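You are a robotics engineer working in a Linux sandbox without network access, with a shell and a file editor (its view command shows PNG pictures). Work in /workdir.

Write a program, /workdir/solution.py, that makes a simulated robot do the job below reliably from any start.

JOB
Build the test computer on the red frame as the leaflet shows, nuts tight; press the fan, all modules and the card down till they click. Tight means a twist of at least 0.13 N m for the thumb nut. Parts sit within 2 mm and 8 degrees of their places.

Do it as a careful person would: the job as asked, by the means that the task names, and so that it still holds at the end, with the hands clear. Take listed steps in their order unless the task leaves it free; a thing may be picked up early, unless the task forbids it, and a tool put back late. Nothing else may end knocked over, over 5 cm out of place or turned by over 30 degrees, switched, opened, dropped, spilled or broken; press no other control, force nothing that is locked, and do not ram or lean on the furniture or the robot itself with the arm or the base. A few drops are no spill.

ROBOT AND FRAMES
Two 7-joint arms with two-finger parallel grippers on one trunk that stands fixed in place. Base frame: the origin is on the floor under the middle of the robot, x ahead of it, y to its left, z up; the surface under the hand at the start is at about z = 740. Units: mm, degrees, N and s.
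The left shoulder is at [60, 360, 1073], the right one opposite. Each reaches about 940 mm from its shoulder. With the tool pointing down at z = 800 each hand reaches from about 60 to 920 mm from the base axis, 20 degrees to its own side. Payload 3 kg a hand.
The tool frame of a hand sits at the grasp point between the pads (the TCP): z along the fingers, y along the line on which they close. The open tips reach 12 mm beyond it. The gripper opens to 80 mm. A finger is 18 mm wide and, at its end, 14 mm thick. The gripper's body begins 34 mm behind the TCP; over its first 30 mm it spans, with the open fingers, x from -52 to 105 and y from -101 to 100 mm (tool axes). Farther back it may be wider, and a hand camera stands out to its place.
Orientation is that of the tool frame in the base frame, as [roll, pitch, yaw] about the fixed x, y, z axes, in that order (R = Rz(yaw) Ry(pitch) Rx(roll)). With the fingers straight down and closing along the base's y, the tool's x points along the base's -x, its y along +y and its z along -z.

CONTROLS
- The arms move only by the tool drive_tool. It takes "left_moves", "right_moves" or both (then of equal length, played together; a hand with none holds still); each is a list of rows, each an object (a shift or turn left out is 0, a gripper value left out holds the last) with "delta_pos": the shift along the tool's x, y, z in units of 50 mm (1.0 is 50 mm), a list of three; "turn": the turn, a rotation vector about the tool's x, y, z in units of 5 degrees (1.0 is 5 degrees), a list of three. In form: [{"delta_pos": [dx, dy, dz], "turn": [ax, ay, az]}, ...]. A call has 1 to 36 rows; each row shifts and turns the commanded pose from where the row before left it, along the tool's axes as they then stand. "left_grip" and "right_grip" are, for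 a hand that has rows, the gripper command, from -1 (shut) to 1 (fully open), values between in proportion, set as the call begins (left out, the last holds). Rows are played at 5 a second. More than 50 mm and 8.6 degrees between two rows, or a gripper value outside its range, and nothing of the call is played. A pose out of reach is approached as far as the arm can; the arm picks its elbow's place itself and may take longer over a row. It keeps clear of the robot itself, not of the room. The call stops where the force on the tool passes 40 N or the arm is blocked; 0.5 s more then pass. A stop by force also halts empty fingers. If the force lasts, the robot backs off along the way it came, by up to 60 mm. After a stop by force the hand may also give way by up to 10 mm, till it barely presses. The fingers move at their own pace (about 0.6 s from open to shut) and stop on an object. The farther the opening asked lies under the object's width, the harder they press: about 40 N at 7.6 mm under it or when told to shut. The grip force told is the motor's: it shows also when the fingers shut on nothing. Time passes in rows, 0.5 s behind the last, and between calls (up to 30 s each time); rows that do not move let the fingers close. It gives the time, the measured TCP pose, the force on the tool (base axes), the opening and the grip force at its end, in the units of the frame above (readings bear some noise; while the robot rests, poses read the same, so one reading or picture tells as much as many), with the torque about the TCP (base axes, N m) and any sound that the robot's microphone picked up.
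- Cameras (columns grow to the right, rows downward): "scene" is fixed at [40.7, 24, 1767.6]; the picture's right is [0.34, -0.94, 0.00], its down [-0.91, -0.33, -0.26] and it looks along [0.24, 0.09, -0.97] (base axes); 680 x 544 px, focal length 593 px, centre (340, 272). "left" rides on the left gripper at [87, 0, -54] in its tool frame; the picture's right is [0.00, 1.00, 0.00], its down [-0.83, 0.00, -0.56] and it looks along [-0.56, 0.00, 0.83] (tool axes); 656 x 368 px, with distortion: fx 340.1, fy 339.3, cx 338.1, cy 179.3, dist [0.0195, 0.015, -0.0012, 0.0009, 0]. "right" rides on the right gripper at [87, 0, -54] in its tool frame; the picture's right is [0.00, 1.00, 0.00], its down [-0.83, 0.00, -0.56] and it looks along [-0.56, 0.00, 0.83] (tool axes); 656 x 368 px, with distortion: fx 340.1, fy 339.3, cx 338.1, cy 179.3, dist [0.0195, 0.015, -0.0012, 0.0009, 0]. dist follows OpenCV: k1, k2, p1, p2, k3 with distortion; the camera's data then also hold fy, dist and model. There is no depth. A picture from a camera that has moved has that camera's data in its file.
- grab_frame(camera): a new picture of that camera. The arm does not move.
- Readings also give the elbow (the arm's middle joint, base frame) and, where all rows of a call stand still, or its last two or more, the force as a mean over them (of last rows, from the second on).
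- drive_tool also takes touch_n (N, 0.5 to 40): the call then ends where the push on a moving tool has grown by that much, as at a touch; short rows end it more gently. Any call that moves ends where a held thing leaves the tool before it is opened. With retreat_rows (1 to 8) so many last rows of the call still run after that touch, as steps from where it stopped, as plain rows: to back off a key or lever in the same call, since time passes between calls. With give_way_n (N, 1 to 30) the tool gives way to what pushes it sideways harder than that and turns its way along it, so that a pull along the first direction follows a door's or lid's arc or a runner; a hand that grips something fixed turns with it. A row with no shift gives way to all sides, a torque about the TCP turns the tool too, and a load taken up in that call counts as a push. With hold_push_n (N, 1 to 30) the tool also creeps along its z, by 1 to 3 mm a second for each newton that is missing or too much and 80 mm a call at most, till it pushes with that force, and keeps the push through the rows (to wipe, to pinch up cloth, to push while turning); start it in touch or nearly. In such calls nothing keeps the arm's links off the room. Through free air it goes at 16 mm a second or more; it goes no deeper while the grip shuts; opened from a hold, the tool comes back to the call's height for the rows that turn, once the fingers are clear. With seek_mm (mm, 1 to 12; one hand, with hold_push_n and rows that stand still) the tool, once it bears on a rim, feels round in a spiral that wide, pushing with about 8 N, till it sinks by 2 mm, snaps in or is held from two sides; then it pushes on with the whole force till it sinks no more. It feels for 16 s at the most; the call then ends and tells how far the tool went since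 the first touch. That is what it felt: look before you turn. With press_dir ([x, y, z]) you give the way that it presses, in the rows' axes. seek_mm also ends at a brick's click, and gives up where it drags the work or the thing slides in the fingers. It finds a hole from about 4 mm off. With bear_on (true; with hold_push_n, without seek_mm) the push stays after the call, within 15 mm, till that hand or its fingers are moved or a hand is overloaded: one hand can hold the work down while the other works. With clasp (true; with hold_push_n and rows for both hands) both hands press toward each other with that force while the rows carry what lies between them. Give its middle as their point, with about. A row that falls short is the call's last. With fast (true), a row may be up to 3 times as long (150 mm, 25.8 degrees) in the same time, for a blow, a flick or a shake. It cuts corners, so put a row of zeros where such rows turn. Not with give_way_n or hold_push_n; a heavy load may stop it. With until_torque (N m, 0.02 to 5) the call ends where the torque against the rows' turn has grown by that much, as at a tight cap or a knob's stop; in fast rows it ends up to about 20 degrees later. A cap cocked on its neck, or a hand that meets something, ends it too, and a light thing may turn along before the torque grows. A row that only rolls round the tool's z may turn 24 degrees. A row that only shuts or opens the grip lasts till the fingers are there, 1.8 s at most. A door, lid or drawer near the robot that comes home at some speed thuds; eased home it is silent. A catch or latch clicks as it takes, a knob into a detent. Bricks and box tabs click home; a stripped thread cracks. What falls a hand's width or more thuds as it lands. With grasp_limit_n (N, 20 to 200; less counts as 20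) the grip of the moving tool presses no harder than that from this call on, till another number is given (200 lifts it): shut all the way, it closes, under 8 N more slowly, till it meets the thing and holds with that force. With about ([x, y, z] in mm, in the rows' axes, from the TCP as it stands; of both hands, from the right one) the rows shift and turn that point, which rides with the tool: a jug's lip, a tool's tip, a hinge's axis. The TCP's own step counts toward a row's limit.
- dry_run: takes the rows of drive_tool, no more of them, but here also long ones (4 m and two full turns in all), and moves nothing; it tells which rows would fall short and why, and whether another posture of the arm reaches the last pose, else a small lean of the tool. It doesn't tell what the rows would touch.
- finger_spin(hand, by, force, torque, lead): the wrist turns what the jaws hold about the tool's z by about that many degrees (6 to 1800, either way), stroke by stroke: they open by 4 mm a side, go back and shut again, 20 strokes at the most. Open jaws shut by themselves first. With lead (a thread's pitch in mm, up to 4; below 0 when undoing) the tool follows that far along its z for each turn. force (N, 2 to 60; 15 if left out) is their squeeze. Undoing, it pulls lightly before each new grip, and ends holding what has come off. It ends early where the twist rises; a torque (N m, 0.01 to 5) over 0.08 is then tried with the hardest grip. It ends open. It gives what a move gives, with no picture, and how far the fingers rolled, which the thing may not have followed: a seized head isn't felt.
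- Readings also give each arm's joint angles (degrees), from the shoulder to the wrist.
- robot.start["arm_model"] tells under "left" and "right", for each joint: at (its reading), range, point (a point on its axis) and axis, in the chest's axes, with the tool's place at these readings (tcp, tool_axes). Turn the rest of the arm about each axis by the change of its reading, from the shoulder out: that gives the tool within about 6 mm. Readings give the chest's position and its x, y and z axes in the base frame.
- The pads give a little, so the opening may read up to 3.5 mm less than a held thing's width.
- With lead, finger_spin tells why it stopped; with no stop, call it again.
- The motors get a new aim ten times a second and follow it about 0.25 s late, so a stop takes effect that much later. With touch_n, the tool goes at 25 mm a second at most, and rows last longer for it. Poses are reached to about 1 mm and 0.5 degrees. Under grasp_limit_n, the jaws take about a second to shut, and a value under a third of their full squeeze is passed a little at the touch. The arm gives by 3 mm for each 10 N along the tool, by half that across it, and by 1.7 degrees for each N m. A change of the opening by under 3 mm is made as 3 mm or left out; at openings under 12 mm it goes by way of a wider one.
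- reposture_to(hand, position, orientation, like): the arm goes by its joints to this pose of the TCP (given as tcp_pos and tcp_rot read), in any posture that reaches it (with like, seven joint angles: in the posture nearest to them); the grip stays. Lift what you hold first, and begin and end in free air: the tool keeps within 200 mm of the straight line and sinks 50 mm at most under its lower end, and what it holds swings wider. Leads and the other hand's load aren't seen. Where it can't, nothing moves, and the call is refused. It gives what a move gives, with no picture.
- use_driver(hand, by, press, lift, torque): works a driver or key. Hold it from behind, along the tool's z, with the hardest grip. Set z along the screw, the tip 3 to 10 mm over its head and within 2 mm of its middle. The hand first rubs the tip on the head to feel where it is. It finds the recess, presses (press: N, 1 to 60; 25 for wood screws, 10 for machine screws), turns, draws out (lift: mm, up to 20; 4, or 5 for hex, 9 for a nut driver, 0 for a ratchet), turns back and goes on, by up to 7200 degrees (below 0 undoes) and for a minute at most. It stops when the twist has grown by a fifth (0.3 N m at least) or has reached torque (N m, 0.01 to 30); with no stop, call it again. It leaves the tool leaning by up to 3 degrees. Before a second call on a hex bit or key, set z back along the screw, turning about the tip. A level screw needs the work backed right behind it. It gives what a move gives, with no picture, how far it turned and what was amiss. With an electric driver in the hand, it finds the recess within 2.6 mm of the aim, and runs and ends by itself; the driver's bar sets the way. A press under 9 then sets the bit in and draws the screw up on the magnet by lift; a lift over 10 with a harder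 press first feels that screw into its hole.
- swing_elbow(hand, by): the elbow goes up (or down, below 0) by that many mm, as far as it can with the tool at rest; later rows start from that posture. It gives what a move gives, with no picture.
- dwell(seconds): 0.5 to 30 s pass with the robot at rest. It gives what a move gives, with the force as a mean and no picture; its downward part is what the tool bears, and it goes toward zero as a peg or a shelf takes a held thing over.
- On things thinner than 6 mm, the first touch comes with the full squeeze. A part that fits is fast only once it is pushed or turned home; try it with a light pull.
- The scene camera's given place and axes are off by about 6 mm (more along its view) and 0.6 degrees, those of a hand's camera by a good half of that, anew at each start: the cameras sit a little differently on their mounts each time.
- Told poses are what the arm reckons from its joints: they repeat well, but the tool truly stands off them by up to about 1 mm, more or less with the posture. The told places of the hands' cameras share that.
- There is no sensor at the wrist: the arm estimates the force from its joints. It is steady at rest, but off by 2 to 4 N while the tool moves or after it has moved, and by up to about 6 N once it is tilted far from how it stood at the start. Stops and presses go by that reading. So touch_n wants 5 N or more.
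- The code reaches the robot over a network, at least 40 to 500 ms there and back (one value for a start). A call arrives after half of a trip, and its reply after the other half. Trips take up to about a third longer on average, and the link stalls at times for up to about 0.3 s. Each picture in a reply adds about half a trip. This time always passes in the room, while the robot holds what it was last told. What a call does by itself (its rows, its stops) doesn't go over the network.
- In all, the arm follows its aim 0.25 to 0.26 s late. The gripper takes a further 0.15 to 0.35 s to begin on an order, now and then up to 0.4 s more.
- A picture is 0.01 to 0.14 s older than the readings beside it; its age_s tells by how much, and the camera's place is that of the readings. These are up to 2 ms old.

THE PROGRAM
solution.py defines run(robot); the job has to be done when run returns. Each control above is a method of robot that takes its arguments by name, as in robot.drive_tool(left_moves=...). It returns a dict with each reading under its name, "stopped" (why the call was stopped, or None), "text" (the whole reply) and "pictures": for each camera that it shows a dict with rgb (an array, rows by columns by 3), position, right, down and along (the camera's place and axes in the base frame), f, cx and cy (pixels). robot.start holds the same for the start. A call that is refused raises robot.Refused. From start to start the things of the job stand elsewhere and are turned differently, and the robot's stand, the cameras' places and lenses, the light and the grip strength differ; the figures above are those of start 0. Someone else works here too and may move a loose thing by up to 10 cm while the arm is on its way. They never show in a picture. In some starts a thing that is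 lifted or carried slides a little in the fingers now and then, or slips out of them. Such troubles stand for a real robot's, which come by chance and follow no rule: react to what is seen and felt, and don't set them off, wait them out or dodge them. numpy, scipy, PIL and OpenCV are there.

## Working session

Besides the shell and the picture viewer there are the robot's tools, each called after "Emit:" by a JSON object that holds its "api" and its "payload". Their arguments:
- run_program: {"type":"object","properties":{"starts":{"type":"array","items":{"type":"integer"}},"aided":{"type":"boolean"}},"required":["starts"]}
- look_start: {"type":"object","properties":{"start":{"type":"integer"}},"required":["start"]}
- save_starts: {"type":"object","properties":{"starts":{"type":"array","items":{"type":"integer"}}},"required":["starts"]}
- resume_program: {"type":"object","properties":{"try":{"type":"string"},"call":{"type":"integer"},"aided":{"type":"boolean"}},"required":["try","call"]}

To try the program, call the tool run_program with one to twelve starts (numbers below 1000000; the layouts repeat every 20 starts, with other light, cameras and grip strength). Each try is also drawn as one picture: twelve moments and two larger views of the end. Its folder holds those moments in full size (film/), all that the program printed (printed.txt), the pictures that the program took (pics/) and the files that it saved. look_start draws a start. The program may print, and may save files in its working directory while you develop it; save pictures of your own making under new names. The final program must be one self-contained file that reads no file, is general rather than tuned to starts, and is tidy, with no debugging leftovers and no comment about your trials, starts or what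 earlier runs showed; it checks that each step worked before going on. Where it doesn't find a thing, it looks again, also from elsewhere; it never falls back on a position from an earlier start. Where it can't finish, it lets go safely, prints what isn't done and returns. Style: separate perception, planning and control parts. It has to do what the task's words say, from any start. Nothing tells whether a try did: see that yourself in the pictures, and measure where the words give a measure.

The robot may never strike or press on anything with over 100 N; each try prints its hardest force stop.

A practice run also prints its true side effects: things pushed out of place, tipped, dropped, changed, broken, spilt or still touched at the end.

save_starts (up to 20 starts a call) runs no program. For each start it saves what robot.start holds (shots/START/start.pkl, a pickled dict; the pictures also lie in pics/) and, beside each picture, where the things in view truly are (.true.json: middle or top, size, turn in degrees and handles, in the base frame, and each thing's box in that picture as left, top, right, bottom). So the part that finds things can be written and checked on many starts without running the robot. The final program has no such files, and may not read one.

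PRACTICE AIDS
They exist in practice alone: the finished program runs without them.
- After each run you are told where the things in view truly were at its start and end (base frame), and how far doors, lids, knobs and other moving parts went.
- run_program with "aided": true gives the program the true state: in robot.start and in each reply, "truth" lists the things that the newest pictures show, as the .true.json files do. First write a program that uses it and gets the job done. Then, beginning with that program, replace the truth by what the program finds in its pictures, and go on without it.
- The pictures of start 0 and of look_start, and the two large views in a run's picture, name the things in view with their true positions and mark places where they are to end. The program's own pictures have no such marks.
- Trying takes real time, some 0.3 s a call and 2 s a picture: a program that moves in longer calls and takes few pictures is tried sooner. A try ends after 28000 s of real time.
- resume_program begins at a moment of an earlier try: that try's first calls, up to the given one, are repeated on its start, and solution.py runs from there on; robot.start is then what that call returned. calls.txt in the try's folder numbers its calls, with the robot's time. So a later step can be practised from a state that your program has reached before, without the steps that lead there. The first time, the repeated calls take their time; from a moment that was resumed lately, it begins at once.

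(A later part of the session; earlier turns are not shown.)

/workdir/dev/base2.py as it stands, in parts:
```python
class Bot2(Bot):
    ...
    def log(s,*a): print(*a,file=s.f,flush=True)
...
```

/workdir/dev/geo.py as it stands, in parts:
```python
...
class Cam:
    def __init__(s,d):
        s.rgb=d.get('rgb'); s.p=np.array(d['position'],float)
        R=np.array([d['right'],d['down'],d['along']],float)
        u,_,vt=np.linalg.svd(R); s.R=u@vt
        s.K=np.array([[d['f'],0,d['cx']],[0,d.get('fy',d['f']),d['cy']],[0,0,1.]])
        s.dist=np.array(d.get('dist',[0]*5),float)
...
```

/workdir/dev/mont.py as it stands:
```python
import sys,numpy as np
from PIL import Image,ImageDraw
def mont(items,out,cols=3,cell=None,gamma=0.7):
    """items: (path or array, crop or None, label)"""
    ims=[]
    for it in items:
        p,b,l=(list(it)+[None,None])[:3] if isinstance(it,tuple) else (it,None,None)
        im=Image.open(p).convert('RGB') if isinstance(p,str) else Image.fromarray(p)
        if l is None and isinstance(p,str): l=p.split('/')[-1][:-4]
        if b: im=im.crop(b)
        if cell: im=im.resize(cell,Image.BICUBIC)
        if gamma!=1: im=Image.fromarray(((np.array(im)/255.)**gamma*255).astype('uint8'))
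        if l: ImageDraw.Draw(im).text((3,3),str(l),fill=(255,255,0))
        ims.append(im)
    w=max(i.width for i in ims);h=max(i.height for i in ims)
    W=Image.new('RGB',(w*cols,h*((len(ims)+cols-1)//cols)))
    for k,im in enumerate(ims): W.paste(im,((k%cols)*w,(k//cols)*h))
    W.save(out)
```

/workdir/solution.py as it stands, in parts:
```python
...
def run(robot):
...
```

View /tmp/m1.png

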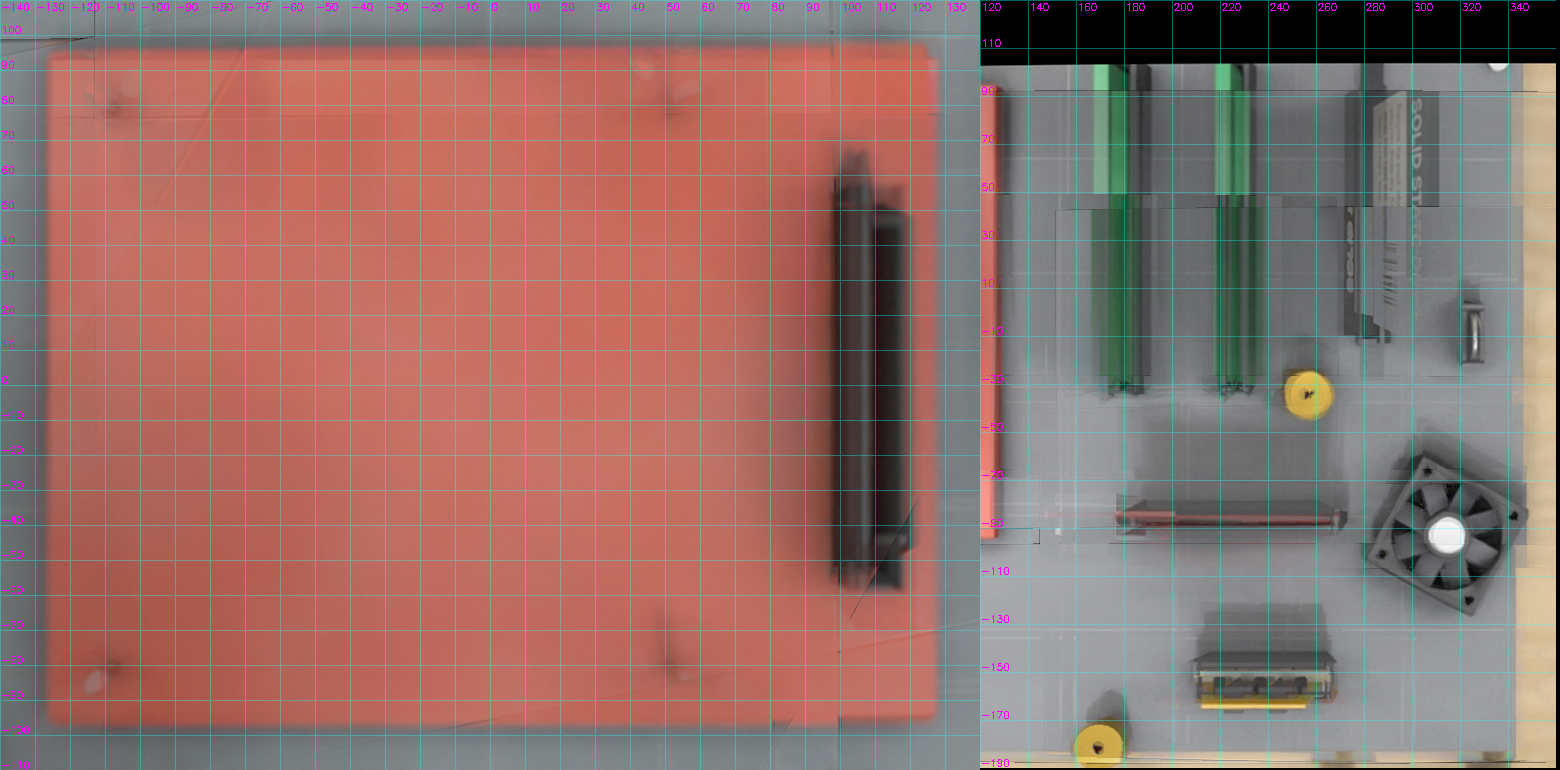

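```bash
mkdir -p /workdir/src && cd /workdir && cat > src/10_geometry.py <<'EOF'
# ----------------------------------------------------------------------------
# Geometry: poses are 4 x 4 matrices, lengths are mm, angles degrees
# ----------------------------------------------------------------------------

UP = np.array([0.0, 0.0, 1.0])


def unit(v):
    v = np.asarray(v, float)
    return v / np.maximum(np.linalg.norm(v, axis=-1, keepdims=True), 1e-9)


def shift(x=0.0, y=0.0, z=0.0):
    pose = np.eye(4)
    pose[:3, 3] = x, y, z
    return pose


def turn(axis, angle=1.0):
    """A turn about 'x', 'y' or 'z', or by a rotation vector."""
    if isinstance(axis, str):
        axis = np.eye(3)["xyz".index(axis)]
    pose = np.eye(4)
    pose[:3, :3] = Rotation.from_rotvec(np.asarray(axis, float) * angle, degrees=True).as_matrix()
    return pose


def placed(pose, point):
    """The same orientation at another place."""
    pose = pose.copy()
    pose[:3, 3] = point
    return pose


def inverse(pose):
    return placed(placed(pose, 0).T, -pose[:3, :3].T @ pose[:3, 3])


def apply(pose, points):
    return np.asarray(points, float) @ pose[:3, :3].T + pose[:3, 3]


def rotation_vector(pose):
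    return Rotation.from_matrix(pose[:3, :3]).as_rotvec(degrees=True)


def nudged(pose, step):
    """Shifted by step[:3] and turned about its own origin by step[3:], both in outer axes."""
    return placed(turn(step[3:]) @ pose, pose[:3, 3] + step[:3])


def difference(a, b):
    """The step that nudges pose b to pose a."""
    return np.r_[a[:3, 3] - b[:3, 3], rotation_vector(a @ inverse(b))]


def angle_between(a, b):
    return float(np.degrees(np.arccos(np.clip(unit(a) @ unit(b), -1, 1))))


def bearing(v):
    return float(np.degrees(np.arctan2(v[1], v[0])))


def wrapped(angle, period=360.0):
    return (angle + period / 2) % period - period / 2


def frame_from(y_axis, z_axis, point):
    """A pose with this z axis, and its y axis as near to y_axis as can be."""
    z = unit(z_axis)
    x = unit(np.cross(y_axis, z))
    pose = shift(*point)
    pose[:3, :3] = np.c_[x, np.cross(z, x), z]
    return pose


def aligning(a, b):
    """The smallest turn that brings direction a to direction b."""
    return turn(unit(np.cross(a, b)), angle_between(a, b))


DOWN = turn("y", 180)
EOF
cat > src/20_shapes.py <<'EOF'
# ----------------------------------------------------------------------------
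# Shapes: every thing is a few boxes and cylinders, each of one material
# ----------------------------------------------------------------------------

# Colour of a material: range of log(R/G), of log(B/G) and of the brightest channel,
# in a picture that is balanced so that the mat is grey at 0.45.
MATERIALS = {
    "black": ((-0.25, 0.25), (-0.25, 0.3), (0.0, 0.36)),
    "grey": ((-0.12, 0.12), (-0.15, 0.15), (0.12, 0.62)),
    "metal": ((-0.12, 0.22), (-0.3, 0.15), (0.2, 2.0)),
    "white": ((-0.08, 0.12), (-0.2, 0.1), (0.36, 2.0)),
    "hole": ((-1.0, 1.2), (-1.5, 1.0), (0.0, 0.9)),
    "red": ((0.5, 2.5), (-0.5, 0.3), (0.12, 2.0)),
    "blue": ((-1.2, -0.12), (0.2, 1.2), (0.08, 2.0)),
    "green": ((-2.0, -0.25), (-0.9, -0.05), (0.08, 2.0)),
    "gold": ((0.0, 0.55), (-3.0, -0.6), (0.12, 2.0)),
    "ring": ((0.0, 0.4), (-1.2, -0.2), (0.3, 2.0)),
}
MATERIAL_NAMES = list(MATERIALS)


def box(x, y, z, material, traced=True):
    """A box from three (low, high) ranges; a single number r stands for (-r, r).

    A solid that is not traced hides things and is in the way, but gives no edges.
    """
    ranges = [(-r, r) if np.isscalar(r) else r for r in (x, y, z)]
    return [(np.array(ranges, float).T, -1, MATERIAL_NAMES.index(material), traced)]


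def around(middle, half):
    return middle - half, middle + half


def cylinder(x, y, radius, z, material, traced=True):
    (corners, _, colour, _), = box(around(x, radius), around(y, radius), z, material)
    return [(corners, 2, colour, traced)]


def socket(x, y, half_x, half_y, z, material, wall=2.0):
    """An open box with thin walls."""
    inner_x, inner_y = half_x - wall, half_y - wall
    return (box(around(x, half_x), around(y, half_y), z, material)
            + box(around(x, inner_x), around(y, inner_y), (z[1] - 0.5, z[1] + 0.02), "hole", False))


class Shape:
    def __init__(self, *solids):
        solids = [solid for group in solids for solid in group]
        self.low, self.high = np.array([solid[0] for solid in solids]).transpose(1, 0, 2)
        self.axis, self.material, self.traced = (np.array([solid[i] for solid in solids]) for i in (1, 2, 3))
        self.bounds = np.array([self.low.min(0), self.high.max(0)])
        self.radius = float(np.linalg.norm(np.abs(self.bounds).max(0)))
        self._edges = self._fixed_edges()

    def _fixed_edges(self, spacing=1.5):
        """Points on box edges and cylinder rims: solid, place within it (0 to 1), tangent."""
        rows = [np.zeros((0, 7))]
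        for i in np.flatnonzero(self.traced):
            size = self.high[i] - self.low[i]
            if self.axis[i] < 0:
                for a in np.flatnonzero(size > 2.5):
                    count = int(min(size[a] / spacing, 8 + size[a] / 4))
                    for corner in itertools.product((0, 1), repeat=2):
                        place = np.insert(np.tile(corner, (count, 1)).astype(float), a,
                                          np.linspace(1 / size[a], 1 - 1 / size[a], count), axis=1)
                        rows.append(np.c_[np.full(count, i), place, np.tile(np.eye(3)[a], (count, 1))])
            else:
                a = self.axis[i]
                count = int(max(14, np.pi * size[a - 1] / spacing))
                phase = np.arange(count) * 2 * np.pi / count
                ring = np.c_[np.cos(phase), np.sin(phase)]
                for end in (0, 1):
                    rows.append(np.c_[np.full(count, i), np.insert(ring / 2 + 0.5, a, end, axis=1),
                                      np.insert(ring[:, ::-1] * (-1, 1), a, 0, axis=1)])
        return np.concatenate(rows)

    def edges(self, eye):
        """All edge points, with the outlines of cylinders as they are seen from the eye."""
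        rows = [self._edges]
        for i in np.flatnonzero(self.traced & (self.axis >= 0)):
            a, size = self.axis[i], self.high[i] - self.low[i]
            to_eye = np.delete(eye - (self.low[i] + self.high[i]) / 2, a)
            near = size[a - 1] / 2 / max(np.linalg.norm(to_eye), 1e-6)
            if size[a] > 2.5 and near < 0.8:
                count = int(size[a] / 1.2)
                along = np.linspace(0.8 / size[a], 1 - 0.8 / size[a], count)
                for side in (-1, 1):
                    phase = np.arctan2(to_eye[1], to_eye[0]) + side * np.arccos(near)
                    ring = np.tile([np.cos(phase), np.sin(phase)], (count, 1))
                    rows.append(np.c_[np.full(count, i), np.insert(ring / 2 + 0.5, a, along, axis=1),
                                      np.tile(np.eye(3)[a], (count, 1))])
        rows = np.concatenate(rows)
        solid = rows[:, 0].astype(int)
        return self.low[solid] + rows[:, 1:4] * (self.high - self.low)[solid], rows[:, 4:], rows[:, :4]

    def cast(self, eye, rays):
        """For rays eye + t * ray: the first t that hits, the material and the face's axis."""
        rays = np.where(np.abs(rays) < 1e-9, 1e-9, rays)
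        first, second = (self.low - eye) / rays[:, None], (self.high - eye) / rays[:, None]
        near, far = np.minimum(first, second), np.maximum(first, second)
        face, enter, leave = near.argmax(2), near.max(2), far.min(2)
        for i in np.flatnonzero(self.axis >= 0):
            a = self.axis[i]
            start = np.delete(eye - (self.low[i] + self.high[i]) / 2, a)
            flat = np.delete(rays, a, axis=1)
            square, half = (flat ** 2).sum(1), flat @ start
            gap = half ** 2 - square * (start @ start - ((self.high[i] - self.low[i])[a - 1] / 2) ** 2)
            root = np.sqrt(np.maximum(gap, 0))
            side = (-half - root) / square
            face[:, i] = np.where(side > near[:, i, a], 3, a)
            enter[:, i] = np.maximum(side, near[:, i, a])
            leave[:, i] = np.where(gap > 0, np.minimum((root - half) / square, far[:, i, a]), -1)
        enter = np.where((enter < leave) & (enter > 0), enter, np.inf)
        solid, rows = enter.argmin(1), np.arange(len(rays))
        return enter[rows, solid], self.material[solid], face[rows, solid]

    def distance(self, points):
        """How far points lie outside the shape (below 0: inside)."""
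        offset = np.abs(points[:, None] - (self.low + self.high) / 2)
        half = (self.high - self.low) / 2
        over = offset - half
        for i in np.flatnonzero(self.axis >= 0):
            across = [k for k in range(3) if k != self.axis[i]]
            over[:, i, across[0]] = np.linalg.norm(offset[:, i, across], axis=1) - half[i, across[0]]
            over[:, i, across[1]] = -1e3
        return (np.linalg.norm(np.maximum(over, 0), axis=2) + np.minimum(over.max(2), 0)).min(1)

    def surface(self, spacing):
        """Points all over the solids."""
        clouds = []
        for low, high, a in zip(self.low, self.high, self.axis):
            counts = np.maximum(np.ceil((high - low) / spacing).astype(int) + 1, 2 if a < 0 else 3)
            grid = np.stack(np.meshgrid(*[np.linspace(-1, 1, n) for n in counts]), -1).reshape(-1, 3)
            grid = grid[np.abs(grid).max(1) > 0.999]
            if a >= 0:
                across = [k for k in range(3) if k != a]
                flat = grid[:, across]
                grid[:, across] = unit(flat) * np.abs(flat).max(1, keepdims=True)
            clouds.append((low + high) / 2 + grid * (high - low) / 2)
        return np.concatenate(clouds)


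class Body:
    """A shape at a pose in the base frame."""

    def __init__(self, shape, pose):
        self.shape, self.pose = shape, pose

    @property
    def middle(self):
        return apply(self.pose, self.shape.bounds.mean(0))

    def cast(self, eye, rays):
        return self.shape.cast(apply(inverse(self.pose), eye), rays @ self.pose[:3, :3])

    def distance(self, points):
        return self.shape.distance(apply(inverse(self.pose), points))
EOF
cat > src/30_vision.py <<'EOF'
# ----------------------------------------------------------------------------
# Perception, first part: pictures, and fitting shapes to their edges
# ----------------------------------------------------------------------------

class Lens:
    """What is learnt about one hand camera: its offset from the told place, and its colour balance."""

    def __init__(self):
        self.offset = np.eye(4)
        self.balance = np.ones(3)


class Shot:
    """A picture with its camera, and the bodies that rode on the hand when it was taken."""

    def __init__(self, picture, lens, riders=()):
        self.lens, self.riders = lens, list(riders)
        self.raw = cv2.GaussianBlur(np.asarray(picture["rgb"])[..., :3].astype(np.float32) / 255, (0, 0), 0.6)
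        self.size = np.array(self.raw.shape[1::-1])
        self.told = frame_from(picture["down"], picture["along"], picture["position"])
        self.focal = np.array([picture["f"], picture.get("fy", picture["f"])], float)
        self.centre = np.array([picture["cx"], picture["cy"]], float)
        self.distortion = np.array(picture.get("dist", np.zeros(5)), float)

    @property
    def pose(self):
        return self.told @ self.lens.offset

    @property
    def eye(self):
        return self.pose[:3, 3]

    def project(self, points):
        """Pixels of points in the base frame; what lies behind the camera falls far outside."""
        local = apply(inverse(self.pose), points)
        flat = np.clip(local[..., :2] / np.maximum(local[..., 2:], 1e-3), -3, 3)
        x, y, square = flat[..., 0], flat[..., 1], (flat ** 2).sum(-1)
        k1, k2, p1, p2, k3 = self.distortion
        gain = 1 + square * (k1 + square * (k2 + square * k3))
        bent = np.stack([x * gain + 2 * p1 * x * y + p2 * (square + 2 * x * x),
                         y * gain + 2 * p2 * x * y + p1 * (square + 2 * y * y)], -1)
        return np.where(local[..., 2:] > 20, bent * self.focal + self.centre, -1e4)

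    def rays(self, pixels):
        """Directions in the base frame, scaled to a depth of 1."""
        flat = cv2.undistortPoints(((np.asarray(pixels, float) - self.centre) / self.focal).reshape(-1, 1, 2),
                                   np.eye(3), self.distortion).reshape(-1, 2)
        return np.c_[flat, np.ones(len(flat))] @ self.pose[:3, :3].T

    def inside(self, pixels, border=2):
        return ((pixels >= border) & (pixels <= self.size - 1 - border)).all(-1)

    def colours(self, pixels):
        """Balanced colours at an (n, m, 2) array of pixels."""
        pixels = pixels.astype(np.float32)
        return self.lens.balance.astype(np.float32) * cv2.remap(
            self.raw, pixels[..., 0], pixels[..., 1], cv2.INTER_LINEAR, borderMode=cv2.BORDER_REPLICATE)


def tint(colours):
    """log(R/G), log(B/G) and brightness."""
    logs = np.log(colours + 0.03)
    return np.stack([logs[..., 0] - logs[..., 1], logs[..., 2] - logs[..., 1], colours.max(-1)], -1)


def likeness(tints, material):
    """From 0 to 1: how well tints suit a material (a name, or indices with -1 for anything)."""
    if isinstance(material, str):
        material = MATERIAL_NAMES.index(material)
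    ranges = np.array([*MATERIALS.values(), [(-9, 9)] * 3])[material]
    outside = np.maximum(np.maximum(ranges[..., 0] - tints, tints - ranges[..., 1]), 0) / (0.1, 0.14, 0.07)
    return 1 / (1 + (outside ** 2).sum(-1))


def first_hit(bodies, eye, rays):
    """Depth, material and face of what rays meet first among the bodies."""
    depth, material, face = np.full(len(rays), np.inf), np.full(len(rays), -1), np.full(len(rays), -1)
    direction = unit(rays)
    for number, body in enumerate(bodies):
        to_body = body.pose[:3, 3] - eye
        rows = np.flatnonzero(to_body @ to_body - (direction @ to_body) ** 2 < body.shape.radius ** 2)
        if len(rows):
            hit = body.cast(eye, rays[rows])
            nearer = hit[0] < depth[rows]
            rows = rows[nearer]
            depth[rows], material[rows], face[rows] = hit[0][nearer], hit[1][nearer], hit[2][nearer] + 4 * number
    return depth, material, face


class Trace:
    """The edges of a body that one shot should show, and where the picture has them."""

    def __init__(self, shot, body, others):
        self.shot, self.body = shot, body
        eye, scene = shot.eye, [body] + [b for b in (*others, *shot.riders) if b is not body]
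        local, tangent, source = body.shape.edges(apply(inverse(body.pose), eye))
        rays = apply(body.pose, local) - eye
        across = np.cross(rays, tangent @ body.pose[:3, :3].T)
        length = np.linalg.norm(rays, axis=1, keepdims=True)
        keep = shot.inside(shot.project(eye + rays), 5) & (np.linalg.norm(across, axis=1) > 0.25 * length[:, 0])
        local, rays, length, source = local[keep], rays[keep], length[keep], source[keep]
        across = unit(across[keep]) * length / shot.focal[0]
        sides = [first_hit(scene, eye, rays + s * across) for s in (-0.15, 0.15)]
        own = [(np.abs(depth - 1) * length[:, 0] < 1.0) & (face < 4) for depth, _, face in sides]
        hidden = (np.minimum(sides[0][0], sides[1][0]) - 1) * length[:, 0] < -1.0
        flush = own[0] & own[1] & (sides[0][1] == sides[1][1]) & (sides[0][2] == sides[1][2])
        keep = (own[0] | own[1]) & ~hidden & ~flush
        self.local, self.source, rays, across = local[keep], source[keep], rays[keep], across[keep]
        near = np.array([side[1][keep] for side in sides])
        wide = [first_hit(scene, eye, rays + s * across) for s in (-2.2, 2.2)]
        self.materials = np.array([side[1] for side in wide])
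        # A crease within one material shows faintly; an edge with another close beside it is read less exactly.
        self.worth = np.where(near[0] == near[1], 0.35, 1.0) * np.where((near == self.materials).all(0), 1.0, 0.4)
        self.normal = unit(shot.project(eye + rays + across) - shot.project(eye + rays))
        self.target, self.weight = np.zeros(len(rays)), np.zeros(len(rays))

    def search(self, reach):
        """Finds the best edge within reach pixels of each point."""
        if not len(self.local):
            return
        pixels = self.shot.project(apply(self.body.pose, self.local))
        steps = np.arange(-2 * reach - 5, 2 * reach + 6) / 2
        line = pixels[:, None] + steps[:, None] * self.normal[:, None]
        along = (self.normal[:, ::-1] * (-1, 1))[:, None]
        colours = sum(self.shot.colours(line + s * along) for s in (-1.2, 0, 1.2)) / 3
        tints = tint(colours)
        slope = np.linalg.norm(colours[:, 2:] - colours[:, :-2], axis=2)[:, 3:-3]
        before, peak, after = slope[:, :-2], slope[:, 1:-1], slope[:, 2:]
        first, second = self.materials[:, :, None]
        suits = likeness(tints[:, :-10], first) * likeness(tints[:, 10:], second)
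        swapped = likeness(tints[:, :-10], second) * likeness(tints[:, 10:], first)
        suits = suits * np.where(first == second, 1, 1 - 0.5 * swapped / np.maximum(suits, swapped))
        strength = peak / (tints[:, 5:-5, 2] + 0.15)
        score = suits * strength ** 2 / (strength ** 2 + 0.06 ** 2) * ((peak >= before) & (peak > after))
        score = score * self.shot.inside(line[:, 5:-5], 3) * np.where(first == second, 1, 2)
        best = (score * np.exp(-(steps[5:-5] / reach) ** 2)).argmax(1)
        rows = np.arange(len(best))
        a, b, c = before[rows, best], peak[rows, best], after[rows, best]
        fine = np.clip((a - c) / np.minimum(a - 2 * b + c, -1e-6) / 4, -0.25, 0.25)
        self.target = (pixels * self.normal).sum(1) + steps[5:-5][best] + fine
        self.weight = self.worth * np.minimum(score[rows, best], 1)

    def errors(self):
        """Pixels from each edge point to its edge, and how these shrink as the point moves."""
        points, pose = apply(self.body.pose, self.local), self.shot.pose
        seen = apply(inverse(pose), points)
        slope = np.c_[self.normal, -(self.normal * seen[:, :2]).sum(1) / seen[:, 2]]
        slope = (slope * self.shot.focal[0] / seen[:, 2:]) @ pose[:3, :3].T
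        return self.target - (self.shot.project(points) * self.normal).sum(1), slope, points


def levers(slope, points, origin):
    """How pixels change with a shift (mm) and a turn (degrees) about the origin."""
    return np.c_[slope, np.radians(np.cross(points - origin, slope))]


def robust_weights(trace, errors, scale):
    return trace.weight / (1 + (errors / scale) ** 2) ** 2 / EDGE_NOISE ** 2


def agreement(traces):
    """The share of the expected edges that the pictures show within a pixel."""
    found = sum((trace.weight * np.exp(-trace.errors()[0] ** 2)).sum() for trace in traces)
    return found / (sum(trace.worth.sum() for trace in traces) + 5)


EDGE_NOISE = 0.8


def fit(body, shots, freedom, others=(), reaches=(8, 4, 2, 2), axes=None):
    """Moves a body till its edges lie on those in the shots, and returns their agreement.

    freedom tells how far it may be off (three shifts, three turns), in the base's axes or in those of axes.
    """
    basis = np.kron(np.eye(2), np.eye(3) if axes is None else axes[:3, :3].T)
    prior = basis.T @ np.diag(1 / np.maximum(freedom, 1e-3) ** 2) @ basis
    start, traces = body.pose, []
    for reach in reaches:
        traces = [Trace(shot, body, others) for shot in shots]
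        for trace in traces:
            trace.search(reach)
        for scale in (reach, reach / 2, max(reach / 3, 0.8)):
            matrix, vector = prior.copy(), prior @ difference(start, body.pose)
            for trace in traces:
                errors, slope, points = trace.errors()
                rows = levers(slope, points, body.pose[:3, 3])
                weighted = rows.T * robust_weights(trace, errors, scale)
                matrix += weighted @ rows
                vector += weighted @ errors
            body.pose = nudged(body.pose, np.linalg.solve(matrix, vector))
    return agreement(traces)
EOF
cat > src/00_head.py <<'EOF'
"""Builds the test computer on the red frame, as the leaflet shows."""

import itertools

import cv2
import numpy as np
from scipy.spatial.transform import Rotation
EOF
cat > src/25_parts.py <<'EOF'
# The parts, each in the axes that it has in the finished computer: x toward the drive's
# slot, y toward the memory modules, z up.
CORNERS = [(-1, 1), (1, 1), (-1, -1), (1, -1)]
HOLES = [(78.0 * i, 78.0 * j) for i, j in CORNERS]


def at_corners(half, solid):
    return [piece for i, j in CORNERS for piece in solid(half * i, half * j)]


# The frame's origin lies on its top, in the middle of the four studs.
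FRAME = Shape(
    box((-97, 153), 95, (-5, 0), "red"),
    at_corners(78, lambda x, y: cylinder(x, y, 2, (0, 11), "metal", False) + cylinder(x, y, 2, (11, 22), "metal")
               + cylinder(x, y, 1.2, (22, 25), "metal", False)),
    socket(131, 0, 6.5, 53, (0, 16), "black"))
SPACER = Shape(cylinder(0, 0, 6, 6, "white"), cylinder(0, 0, 2.3, 6.02, "hole"))
NUT = Shape(cylinder(0, 0, 10, (-5, 5), "gold"), cylinder(0, 0, 5, (-10, -5), "gold"),
            cylinder(0, 0, 1.8, (-10.02, 5.02), "hole"))
BOARD = Shape(
    box(85, 85, (-1.6, 0), "blue"),
    at_corners(78, lambda x, y: cylinder(x, y, 4.7, (-0.1, 0.02), "ring") + cylinder(x, y, 2.4, (-0.1, 0.04), "hole")),
    box(69, around(65, 3.5), (0, 8), "gold"), box(69, around(45, 3.5), (0, 8), "gold"),
    box((-85, -64), (10, 34), (0, 28), "metal"), box((-85, -64), (-18, 6), (0, 24), "metal"),
    box((-85, -64), (-40, -22), (0, 28), "metal"),
    box(around(-10, 18), around(-6, 18), (0, 2), "white"),
    box((-31.5, -29.5), around(-6, 21.5), (0, 6), "black"), box((9.5, 11.5), around(-6, 21.5), (0, 6), "black"),
    [piece for x in ((-29.5, -22), (2, 9.5)) for y in ((-27.5, -25.5), (13.5, 15.5))
     for piece in box(x, y, (0, 6), "black", False)],
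    cylinder(-42, -6, 1.6, (0, 18), "gold"), cylinder(22, -6, 1.6, (0, 18), "gold"),
    [piece for y in range(-18, 23, 10) for piece in cylinder(42, y, 3.2, (0, 8), "metal")],
    box((54, 74), (-8, 12), (0, 1.5), "black"), box((-50, -42), (22, 30), (0, 1.5), "black"),
    box((-55, -45), (-57, -47), (0, 1.5), "black"), box((4, 12), (-52, -44), (0, 1.5), "black"),
    socket(-24, -44, 12, 4, (0, 9), "black"), socket(52, -43, 26, 6, (0, 10), "white"),
    socket(-15, -72, 27, 3.3, (0, 9), "black"))
PROCESSOR = Shape(box(19, 19, (0, 2), "green"), box(16, 16, (2, 5), "metal"))
SINK = Shape(
    box(25, 25, (0, 24), "metal"), box(39, 7, (0, 3), "metal"),
    cylinder(-32, 0, 2.2, (-0.02, 3.02), "hole"), cylinder(32, 0, 2.2, (-0.02, 3.02), "hole"),
    at_corners(20, lambda x, y: cylinder(x, y, 1.6, (24, 31), "metal", False)))
FAN = Shape(box(25, 25, (0, 15), "black"), cylinder(0, 0, 7, (14, 15.02), "white"),
            at_corners(20, lambda x, y: cylinder(x, y, 2, (-0.02, 15.02), "hole")))
CELL = Shape([(np.array([[-10, -1.6, 0], [10, 1.6, 20]], float), 1, MATERIAL_NAMES.index("metal"), True)])
MEMORY = Shape(box(62, 3, (8, 32), "green"), box(66.5, 0.7, (0, 31), "green"))
DRIVE = Shape(box(3.5, 50, (0, 70), "black"))
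POWER = Shape(box(26, 0.8, (18, 41), "gold"), box(25, 5, (8, 18), "white"), box(23, 3.5, (0, 8), "white"),
              [piece for x in (-16, 0, 16) for piece in box(around(x, 5), 5, (22, 33), "black")])
CARD = Shape(box(42, 0.8, (8, 52), "red"), box((-30, 20), 0.8, (0, 8), "gold"),
             box((-42, -22), 7, (35, 49), "metal"), box((-9, 6), 2, (20, 35), "black"))
EOF
cat > dev/build.sh <<'EOF'
#!/bin/bash
# build.sh out [extra files]: concatenates src
cd /workdir; out=$1; shift
python3 - "$out" "$@" <<'P'
import sys,glob
fs=sorted(glob.glob('src/*.py'))+sys.argv[2:]
open(sys.argv[1],'w').write('\n\n\n'.join(open(f).read().strip('\n') for f in fs)+'\n')
P
EOF
chmod +x dev/build.sh
cat > dev/tools.py <<'EOF'
import sys,os,subprocess,glob,pickle,json,time
sys.path.insert(0,'/workdir/dev')
subprocess.run(['/workdir/dev/build.sh','/tmp/sol.py']);sys.path.insert(0,'/tmp')
from sol import *
import sol
from geo import load_pic
from mont import mont
np.set_printoptions(precision=2,suppress=True,linewidth=170)
def draw(shot,bodies,others=(),zoom=3,pad=15,reach=2,box_=None):
    T=[Trace(shot,b,list(others)+list(bodies)) for b in bodies]
    px=np.concatenate([shot.project(apply(t.body.pose,t.local)) for t in T]) if T else np.zeros((0,2))
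    if box_ is None:
        if len(px): lo=np.maximum(px.min(0)-pad,0).astype(int);hi=np.minimum(px.max(0)+pad,shot.size).astype(int)
        else: lo,hi=np.zeros(2,int),shot.size
    else: lo,hi=np.array(box_[:2]),np.array(box_[2:])
    if isinstance(zoom,tuple): zoom=min(zoom[0]/(hi-lo)[0],zoom[1]/(hi-lo)[1])
    im=(np.clip(shot.raw*shot.lens.balance,0,1)**0.75*255).astype('uint8')[lo[1]:hi[1],lo[0]:hi[0]]
    im=cv2.resize(im,None,fx=zoom,fy=zoom,interpolation=cv2.INTER_CUBIC)
    for t in T:
        if not len(t.local): continue
        t.search(reach);e=t.errors()[0];p=(shot.project(apply(t.body.pose,t.local))-lo+0.5)*zoom-0.5
        for q,ee,w,wo in zip(p,e,t.weight,t.worth):
            good=abs(ee)<1 and w>0.3*wo
            cv2.circle(im,(int(round(q[0])),int(round(q[1]))),1,(0,255,0) if good else (255,0,255),-1 if wo>0.5 else 1)
    return im
def ba_shots(pk,keys=None):
    C=pickle.load(open(pk,'rb'));out={};L=Lens()
    for k,c in C.items():
        out[k]=Shot(dict(rgb=c.rgb,position=c.p,down=c.R[1],along=c.R[2],f=c.K[0,0],fy=c.K[1,1],cx=c.K[0,2],cy=c.K[1,2],dist=c.dist),L)
        out[k].riders=[Body(Shape(box((-200,200),(23.5,60),(90,91),'hole',False)),out[k].pose)]
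    return out
def refine(body,shots,others=(),rounds=3,reach=3,names=None,sig=1.0):
    """fits every face of every solid; prints the results"""
    S=body.shape;n=len(S.low);lo0,hi0=S.low.copy(),S.high.copy()
    for it in range(rounds):
        T=[Trace(s,body,others) for s in shots];[t.search(reach if it<rounds-1 else 2) for t in T]
        A=[];E=[];W=[]
        for t in T:
            if not len(t.local): continue
            e,g,P=t.errors();g=g@body.pose[:3,:3];i=t.source[:,0].astype(int);f=t.source[:,1:]
            J=np.zeros((len(e),n,2,3));r=np.arange(len(e));J[r,i,0]=g*(1-f);J[r,i,1]=g*f
            A.append(J.reshape(len(e),-1));E.append(e);W.append(t.weight)
        A,E,W=np.concatenate(A),np.concatenate(E),np.concatenate(W)
        cur=np.stack([S.low-lo0,S.high-hi0],1).ravel();x=np.zeros(n*6)
        for sc in (3,2,1,0.8):
            w=W/(1+((E-A@x)/sc)**2)**2/0.64;H=(A.T*w)@A+np.eye(n*6)/sig**2
            x=np.linalg.solve(H,(A.T*w)@E-cur/sig**2)
        x=x.reshape(n,2,3);S.low=S.low+x[:,0];S.high=S.high+x[:,1]
    sd=np.sqrt(np.diag(np.linalg.inv(H))).reshape(n,2,3)
    for i in range(n):
        if S.traced[i]:
            print(' ',i,MATERIAL_NAMES[S.material[i]],'  '.join('(%s)'%','.join('%.1f%s'%(v[i,a],'?' if sd[i,k,a]>0.25 else '') for k,v in enumerate((S.low,S.high))) for a in range(3)))
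    res=S.low,S.high;S.low,S.high=lo0,hi0
    return res
EOF
cat > /tmp/t.py <<'EOF'
import sys;sys.path.insert(0,'/workdir/dev')
from tools import *
C=ba_shots('/tmp/c6.pkl');K=sorted(C)
print(C['072'].raw[60:90,200:280].mean((0,1)));C['072'].lens.balance=0.45/C['072'].raw[60:90,200:280].mean((0,1))
B=Body(BOARD,shift(549,252,756.6)@turn('z',-90));sh=[C[k] for k in K[:18]]
t=time.time();print(fit(B,sh,np.array([3,3,3,2,2,2.])),B.pose[:3,3],rotation_vector(B.pose@turn('z',90)),time.time()-t)
refine(B,sh,reach=6,rounds=4,sig=2)
F=Body(FRAME,shift(526,28,753)@turn('z',-90));sh=[C[k] for k in K[30:40]]
print(fit(F,sh,np.array([3,3,3,2,2,2.])),F.pose[:3,3],rotation_vector(F.pose@turn('z',90)))
refine(F,sh,reach=6,rounds=4,sig=2)
mont([draw(C['021'],[B],zoom=(900,700)),draw(C['065'],[B],zoom=(900,700))],'/tmp/m1.png',2,gamma=1)
EOF
python3 /tmp/t.py
```

```text
[0.31 0.33 0.32]
0.4652755394444519 [548.29 251.77 756.12] [-0.03  0.2   0.01] 5.372490882873535
  0 blue (-84.7,84.8)  (-84.7,84.9)  (-0.5,0.5)
  1 ring (-82.6,-73.4)  (73.3,82.6)  (1.2,1.2)
  2 hole (-80.4?,-75.6?)  (75.6?,80.4?)  (-0.1?,0.0?)
  3 ring (73.3,82.7)  (73.3,82.6)  (1.1,1.1)
  4 hole (75.6?,80.4?)  (75.6?,80.4?)  (-0.1?,0.0?)
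  5 ring (-82.7,-73.4)  (-82.6,-73.4)  (0.6,0.6)
  6 hole (-80.4?,-75.6?)  (-80.4?,-75.6?)  (-0.1?,0.0?)
  7 ring (73.3,82.6)  (-82.7,-73.4)  (0.6,0.6)
  8 hole (75.6?,80.4?)  (-80.4?,-75.6?)  (-0.1?,0.0?)
  9 gold (-67.7,67.9)  (60.4,67.7)  (0.9,8.1)
  10 gold (-68.0,68.0)  (40.2,47.8)  (1.2,7.8)
  11 metal (-84.9,-63.0)  (5.9,31.9)  (0.5,26.9)
  12 metal (-84.9,-62.9)  (-20.1,5.9)  (0.3,22.7)
  13 metal (-84.8,-63.0)  (-41.1,-23.1)  (0.8,28.7)
  14 white (-27.1,7.1)  (-23.0,10.9)  (0.9,3.1)
  15 black (-30.8,-29.0)  (-27.2,15.1)  (1.3?,6.1)
  16 black (7.8,10.8)  (-27.7?,15.2)  (-0.1?,6.5)
  21 gold (-43.6,-40.3)  (-7.8,-4.3)  (0.9?,16.7)
  22 gold (20.4,23.6)  (-7.7,-4.4)  (0.8?,17.1)
  23 metal (39.1,44.8)  (-20.8,-15.3)  (0.6?,7.9)
  24 metal (39.1,44.9)  (-10.9,-5.2)  (7.2,7.9)
  25 metal (39.1,44.9)  (-0.9,4.8)  (7.2,7.9)
  26 metal (39.2,44.8)  (9.1,14.7)  (1.3?,8.0)
  27 metal (39.1,44.9)  (19.0,24.8)  (7.2,7.9)
  28 black (54.0,73.9)  (-8.0,12.0)  (0.5,1.3)
  29 black (-50.0,-42.1)  (21.9,30.0)  (0.7,1.5)
  30 black (-55.1,-45.0)  (-57.0,-47.0)  (0.3,1.1)
  31 black (3.6,12.0)  (-52.1,-44.1)  (0.4,1.1)
  32 black (-36.3,-11.6)  (-47.7,-40.1)  (0.6?,7.9)
  34 white (26.0,78.0)  (-48.2,-36.0)  (0.5,10.6)
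  36 black (-42.9,12.8)  (-75.2,-68.4)  (-0.8?,7.5)
0.5799001346465636 [525.69  27.49 757.16] [0.11 0.29 0.08]
  0 red (-96.9,152.6)  (-95.0,94.7)  (-4.6,0.3)
  2 metal (-79.5?,-75.5?)  (76.0?,79.4?)  (11.6?,20.1?)
  5 metal (76.7,79.5)  (76.0,78.8?)  (10.8?,20.9?)
  8 metal (-81.4?,-75.3?)  (-80.0,-76.7)  (12.5?,18.3?)
  11 metal (76.7?,79.6?)  (-79.9,-77.2)  (11.1?,19.9?)
  13 black (122.4,136.8)  (-54.4,53.3)  (1.3,16.5)
```

View /tmp/m1.png

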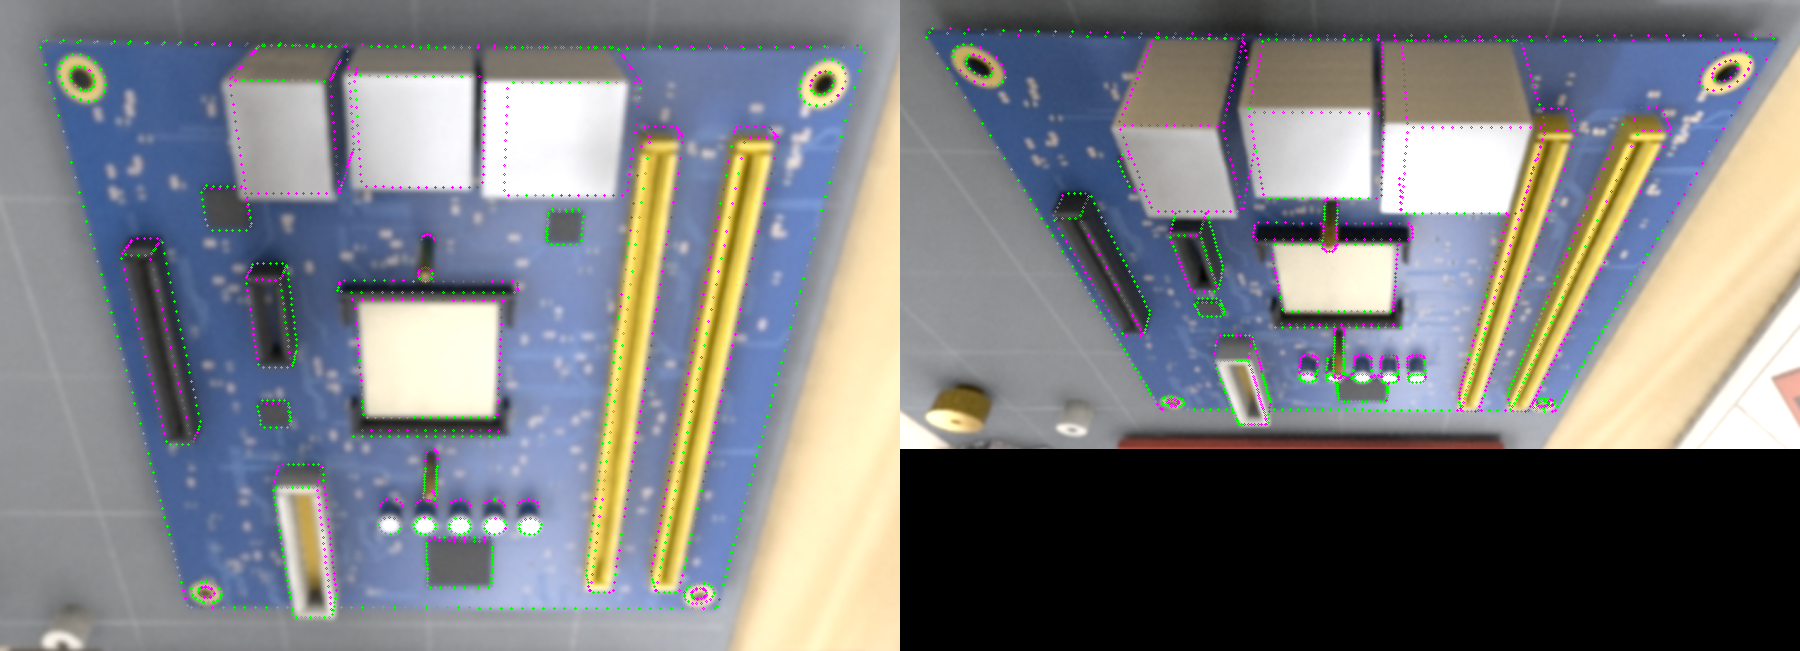

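```bash
cd /workdir && python3 - <<'EOF'
s=open('src/25_parts.py').read()
a=s.index('BOARD = Shape(');b=s.index('PROCESSOR =')
s=s[:a]+'''BOARD = Shape(
    box(85, 85, (-1.6, 0), "blue"),
    at_corners(78, lambda x, y: cylinder(x, y, 4.7, (-0.1, 0.02), "ring") + cylinder(x, y, 2.3, (-0.1, 0.04), "hole")),
    box(68, around(64, 3.8), (0, 7.3), "gold"), box(68, around(44, 3.8), (0, 7.3), "gold"),
    box((-85, -63), (6, 32), (0, 26), "metal"), box((-85, -63), (-20, 4), (0, 22), "metal"),
    box((-85, -63), (-41, -23), (0, 28), "metal"),
    box(around(-10, 17), around(-6, 17), (0, 2.4), "white"),
    box((-31, -29), around(-6, 21.2), (0, 5.7), "black"), box((9, 11), around(-6, 21.2), (0, 5.7), "black"),
    [piece for x in ((-29, -22), (2, 9)) for y in ((-27.2, -25.2), (13.2, 15.2))
     for piece in box(x, y, (0, 5.7), "black", False)],
    cylinder(-42, -6, 1.6, (0, 16.5), "gold"), cylinder(22, -6, 1.6, (0, 16.5), "gold"),
    [piece for y in range(-18, 23, 10)
     for piece in cylinder(42, y, 3, (0, 7.2), "black", False) + cylinder(42, y, 2.9, (7.2, 7.4), "metal")],
    box((54, 74), (-8, 12), (0, 0.8), "black"), box((-50, -42), (22, 30), (0, 0.8), "black"),
    box((-55, -45), (-57, -47), (0, 0.8), "black"), box((4, 12), (-52, -44), (0, 0.8), "black"),
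    socket(-24, -44, 12.3, 3.8, (0, 7.4), "black"), socket(52, -42, 26, 6.1, (0, 10), "metal"),
    socket(-15, -72, 28, 3.4, (0, 7), "black"))
'''+s[b:]
s=s.replace('socket(131, 0, 6.5, 53, (0, 16), "black"))','socket(130, 0, 6.8, 53.5, (0, 16), "black"))')
s+='''HOLDERS = Shape(
    socket(208, 35, 5, 69, (-9, 3), "grey"), socket(254, 35, 5, 69, (-9, 3), "grey"),
    socket(310, 40, 6, 53, (-9, 5), "grey"), socket(353, -10, 4, 12.5, (-9, 0), "grey"),
    socket(253, -87, 44, 3.5, (-9, 5), "grey"), socket(266, -153, 28, 7.5, (-9, 5), "grey"))
'''
open('src/25_parts.py','w').write(s)
EOF
cat > /tmp/t.py <<'EOF'
import sys;sys.path.insert(0,'/workdir/dev')
from tools import *
C=ba_shots('/tmp/c6.pkl');K=sorted(C)
C['072'].lens.balance=0.45/C['072'].raw[60:90,200:280].mean((0,1))
FR=np.array([3,3,3,2,2,2.]);ims=[]
def go(name,shape,pose,sh,others=(),fr=FR,show=0,reach=6):
    B=Body(shape,pose);a=fit(B,sh,fr,others);print(name,round(a,2),B.pose[:3,3],rotation_vector(B.pose@inverse(pose)))
    refine(B,sh,others,reach=reach,rounds=3,sig=2);ims.append(draw(sh[show],[B],others,zoom=(480,360)));return B
go('proc',PROCESSOR,shift(391,310,755)@turn('z',-85),[C[k] for k in K[18:24]],show=2)
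go('sink',SINK,shift(355,85,748)@turn('z',25),[C[k] for k in K[24:30]],show=2)
go('spacer',SPACER,shift(422,153,754),[C[k] for k in K[40:42]+[K[36]]],reach=3)
go('nut',NUT,shift(381,168,758),[C[k] for k in K[44:46]+K[24:30]+K[40:42]],reach=3)
D=ba_shots('/tmp/c15.pkl');K=sorted(D)
D['040'].lens.balance=0.45/D['040'].raw[200:260,300:320].mean((0,1))
sh=list(D.values())
F=Body(FRAME,shift(426,128,757)@turn('z',-90));print(fit(F,sh,FR),F.pose[:3,3],rotation_vector(F.pose@turn('z',90)))
H=Body(HOLDERS,F.pose)
at=lambda u,v,yaw=0:F.pose@shift(u,v,-9)@turn('z',yaw)
ALL={'m1':Body(MEMORY,at(208,35,90)),'m2':Body(MEMORY,at(254,35,90)),'drive':Body(DRIVE,at(310,40)),'cell':Body(CELL,at(353,-10,90)),'card':Body(CARD,at(253,-87)),'power':Body(POWER,at(266,-153))}
O=lambda n:[H]+[b for k,b in ALL.items() if k!=n]
for n,ks in (('m1',K[0:4]),('drive',K[4:8]+K[0:1]),('cell',K[8:12]),('card',K[12:16]+K[16:18]),('power',K[16:20])):
    ALL[n]=go(n,ALL[n].shape,ALL[n].pose,[D[k] for k in ks],O(n),fr=np.array([1,1,.01,1,1,1]),show=1 if n in('card','power') else 2)
    print('   in frame',(inverse(F.pose)@ALL[n].pose)[:3,3])
go('fan',FAN,shift(333,-214,748)@turn('z',61),[D[k] for k in K[20:24]+K[8:12]],show=2)
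print('holders');refine(H,sh,list(ALL.values()),reach=6,sig=2)
ims.append(draw(D['061'],[H],ALL.values(),zoom=(480,360)))
print('frame');refine(F,sh[-3:],reach=4,sig=2);ims.append(draw(D['111'],[F],zoom=(480,360)))
mont(ims,'/tmp/m1.png',4,gamma=1)
EOF
python3 /tmp/t.py
```

```text
proc 0.62 [390.19 309.66 754.08] [0.86 0.08 0.02]
  0 green (-18.9,18.8)  (-18.8,18.9)  (1.9,1.9)
  1 metal (-15.9,15.8)  (-15.8,15.8)  (4.6,5.3)
sink 0.55 [354.23  84.7  747.76] [ 0.03  0.27 -0.02]
  0 metal (-25.2,25.2)  (-24.9,24.9)  (2.2,24.2)
  1 metal (-38.8,38.9)  (-7.0,6.8)  (2.7,2.7)
  2 hole (-34.4,-29.7)  (-2.5,2.3)  (-0.0?,2.6)
  3 hole (29.8,34.2)  (-2.3,2.2)  (-0.0?,2.9)
spacer 0.63 [421.28 152.82 754.35] [ 0.31 -0.17  0.09]
  0 white (-6.1,6.1)  (-6.1,6.1)  (-5.9?,5.8)
  1 hole (-1.8,1.9)  (-1.9,1.9)  (-6.0?,5.9?)
nut 0.81 [380.33 167.71 757.84] [-0.51 -0.42 -0.07]
  0 gold (-10.0,10.1)  (-10.0,10.0)  (-4.8,4.9)
  1 gold (-5.6?,4.8?)  (-4.8?,4.9?)  (-10.5?,-5.0?)
  2 hole (-2.0,1.9)  (-1.9,1.9)  (-10.1?,5.1)
0.5759347796815097 [426.75 128.25 757.58] [-0.11  0.22  0.04]
m1 0.58 [461.62 -79.9  748.85] [ 1.36 -0.56 -0.14]
  0 green (-62.8,62.7)  (-2.4,3.1)  (8.2?,30.8)
  1 green (-66.3,66.4)  (-0.7,1.0)  (0.1?,30.8?)
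   in frame [208.15  34.77  -9.  ]
drive 0.66 [ 466.31 -182.64  749.03] [-0.28 -0.02 -0.09]
  0 black (-3.4,3.7)  (-50.0,49.9)  (-0.1?,69.4)
   in frame [310.9   39.4   -9.01]
cell 0.46 [ 417.2  -225.08  749.31] [ 0.12  0.05 -0.04]
  0 metal (-10.2?,10.8?)  (-1.5,1.2)  (0.0?,20.1?)
   in frame [353.31  -9.74  -9.  ]
card 0.59 [ 339.48 -126.52  749.41] [-1.33  1.01  0.01]
  0 red (-42.6?,41.6)  (-0.7,0.8)  (7.8?,51.9)
  1 gold (-30.0?,20.0?)  (-0.8?,0.8?)  (0.0?,8.0?)
  2 metal (-42.0,-22.1)  (-6.9,6.9)  (32.6,48.5)
  3 black (-8.5,7.2)  (-2.9?,1.1)  (21.1?,35.8?)
   in frame [254.7  -87.4   -9.01]
power 0.59 [ 273.68 -138.74  749.69] [-0.89 -0.52 -0.15]
  0 gold (-25.7,25.8)  (-0.9,0.8)  (16.9?,39.4)
  1 white (-26.2,25.7)  (-5.3,4.9)  (8.0?,16.8?)
  2 white (-23.0?,23.0?)  (-3.5?,3.5?)  (0.0?,8.0?)
  3 black (-21.3,-10.8?)  (-4.8,5.0)  (22.2?,34.6)
  4 black (-5.5,5.5)  (-4.8,4.8)  (21.9?,34.4?)
  5 black (10.6?,21.3)  (-4.9,5.0)  (22.3?,34.0)
   in frame [ 266.87 -153.21   -9.  ]
fan 0.78 [ 333.44 -214.01  748.32] [ 0.19 -0.03  0.32]
  0 black (-24.9,24.9)  (-24.9,24.9)  (0.2,14.9)
  1 white (-7.5,7.4)  (-7.5,7.5)  (15.1?,15.0)
  2 hole (-21.9,-18.1)  (18.1,21.9)  (-0.0?,15.0)
  3 hole (18.0?,22.0?)  (18.0?,22.0?)  (-0.0?,15.0?)
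  4 hole (-21.9,-18.1)  (-21.9,-18.1)  (-0.0?,15.1)
  5 hole (18.1,21.8)  (-21.9,-18.1)  (-0.0?,14.9)
holders
  0 grey (202.1,214.7)  (-35.2,104.5)  (-9.5,6.3)
  2 grey (248.2,260.7)  (-35.3,104.4)  (-9.7,6.1)
  4 grey (303.8,317.3)  (-13.8,92.8)  (-9.9,5.8)
  6 grey (348.7,358.2)  (-23.7,2.6)  (-10.1,1.7)
  8 grey (208.1,298.7)  (-91.6,-83.4)  (-9.9,7.0)
  10 grey (237.1,295.5)  (-161.6,-145.1)  (-10.3,6.4)
frame
  0 red (-97.1?,153.3)  (-94.7,94.5)  (-4.2,0.3)
  2 metal (-80.0?,-76.0?)  (76.0?,80.0?)  (11.0?,22.0?)
  5 metal (76.0?,80.0?)  (76.0?,80.0?)  (11.0?,22.0?)
  8 metal (-80.0?,-76.0?)  (-80.0?,-76.0?)  (11.0?,22.0?)
  11 metal (75.8?,80.4?)  (-79.0?,-76.2?)  (11.1?,22.9?)
  13 black (123.2,138.0)  (-54.1,53.6)  (0.8,16.7)
```

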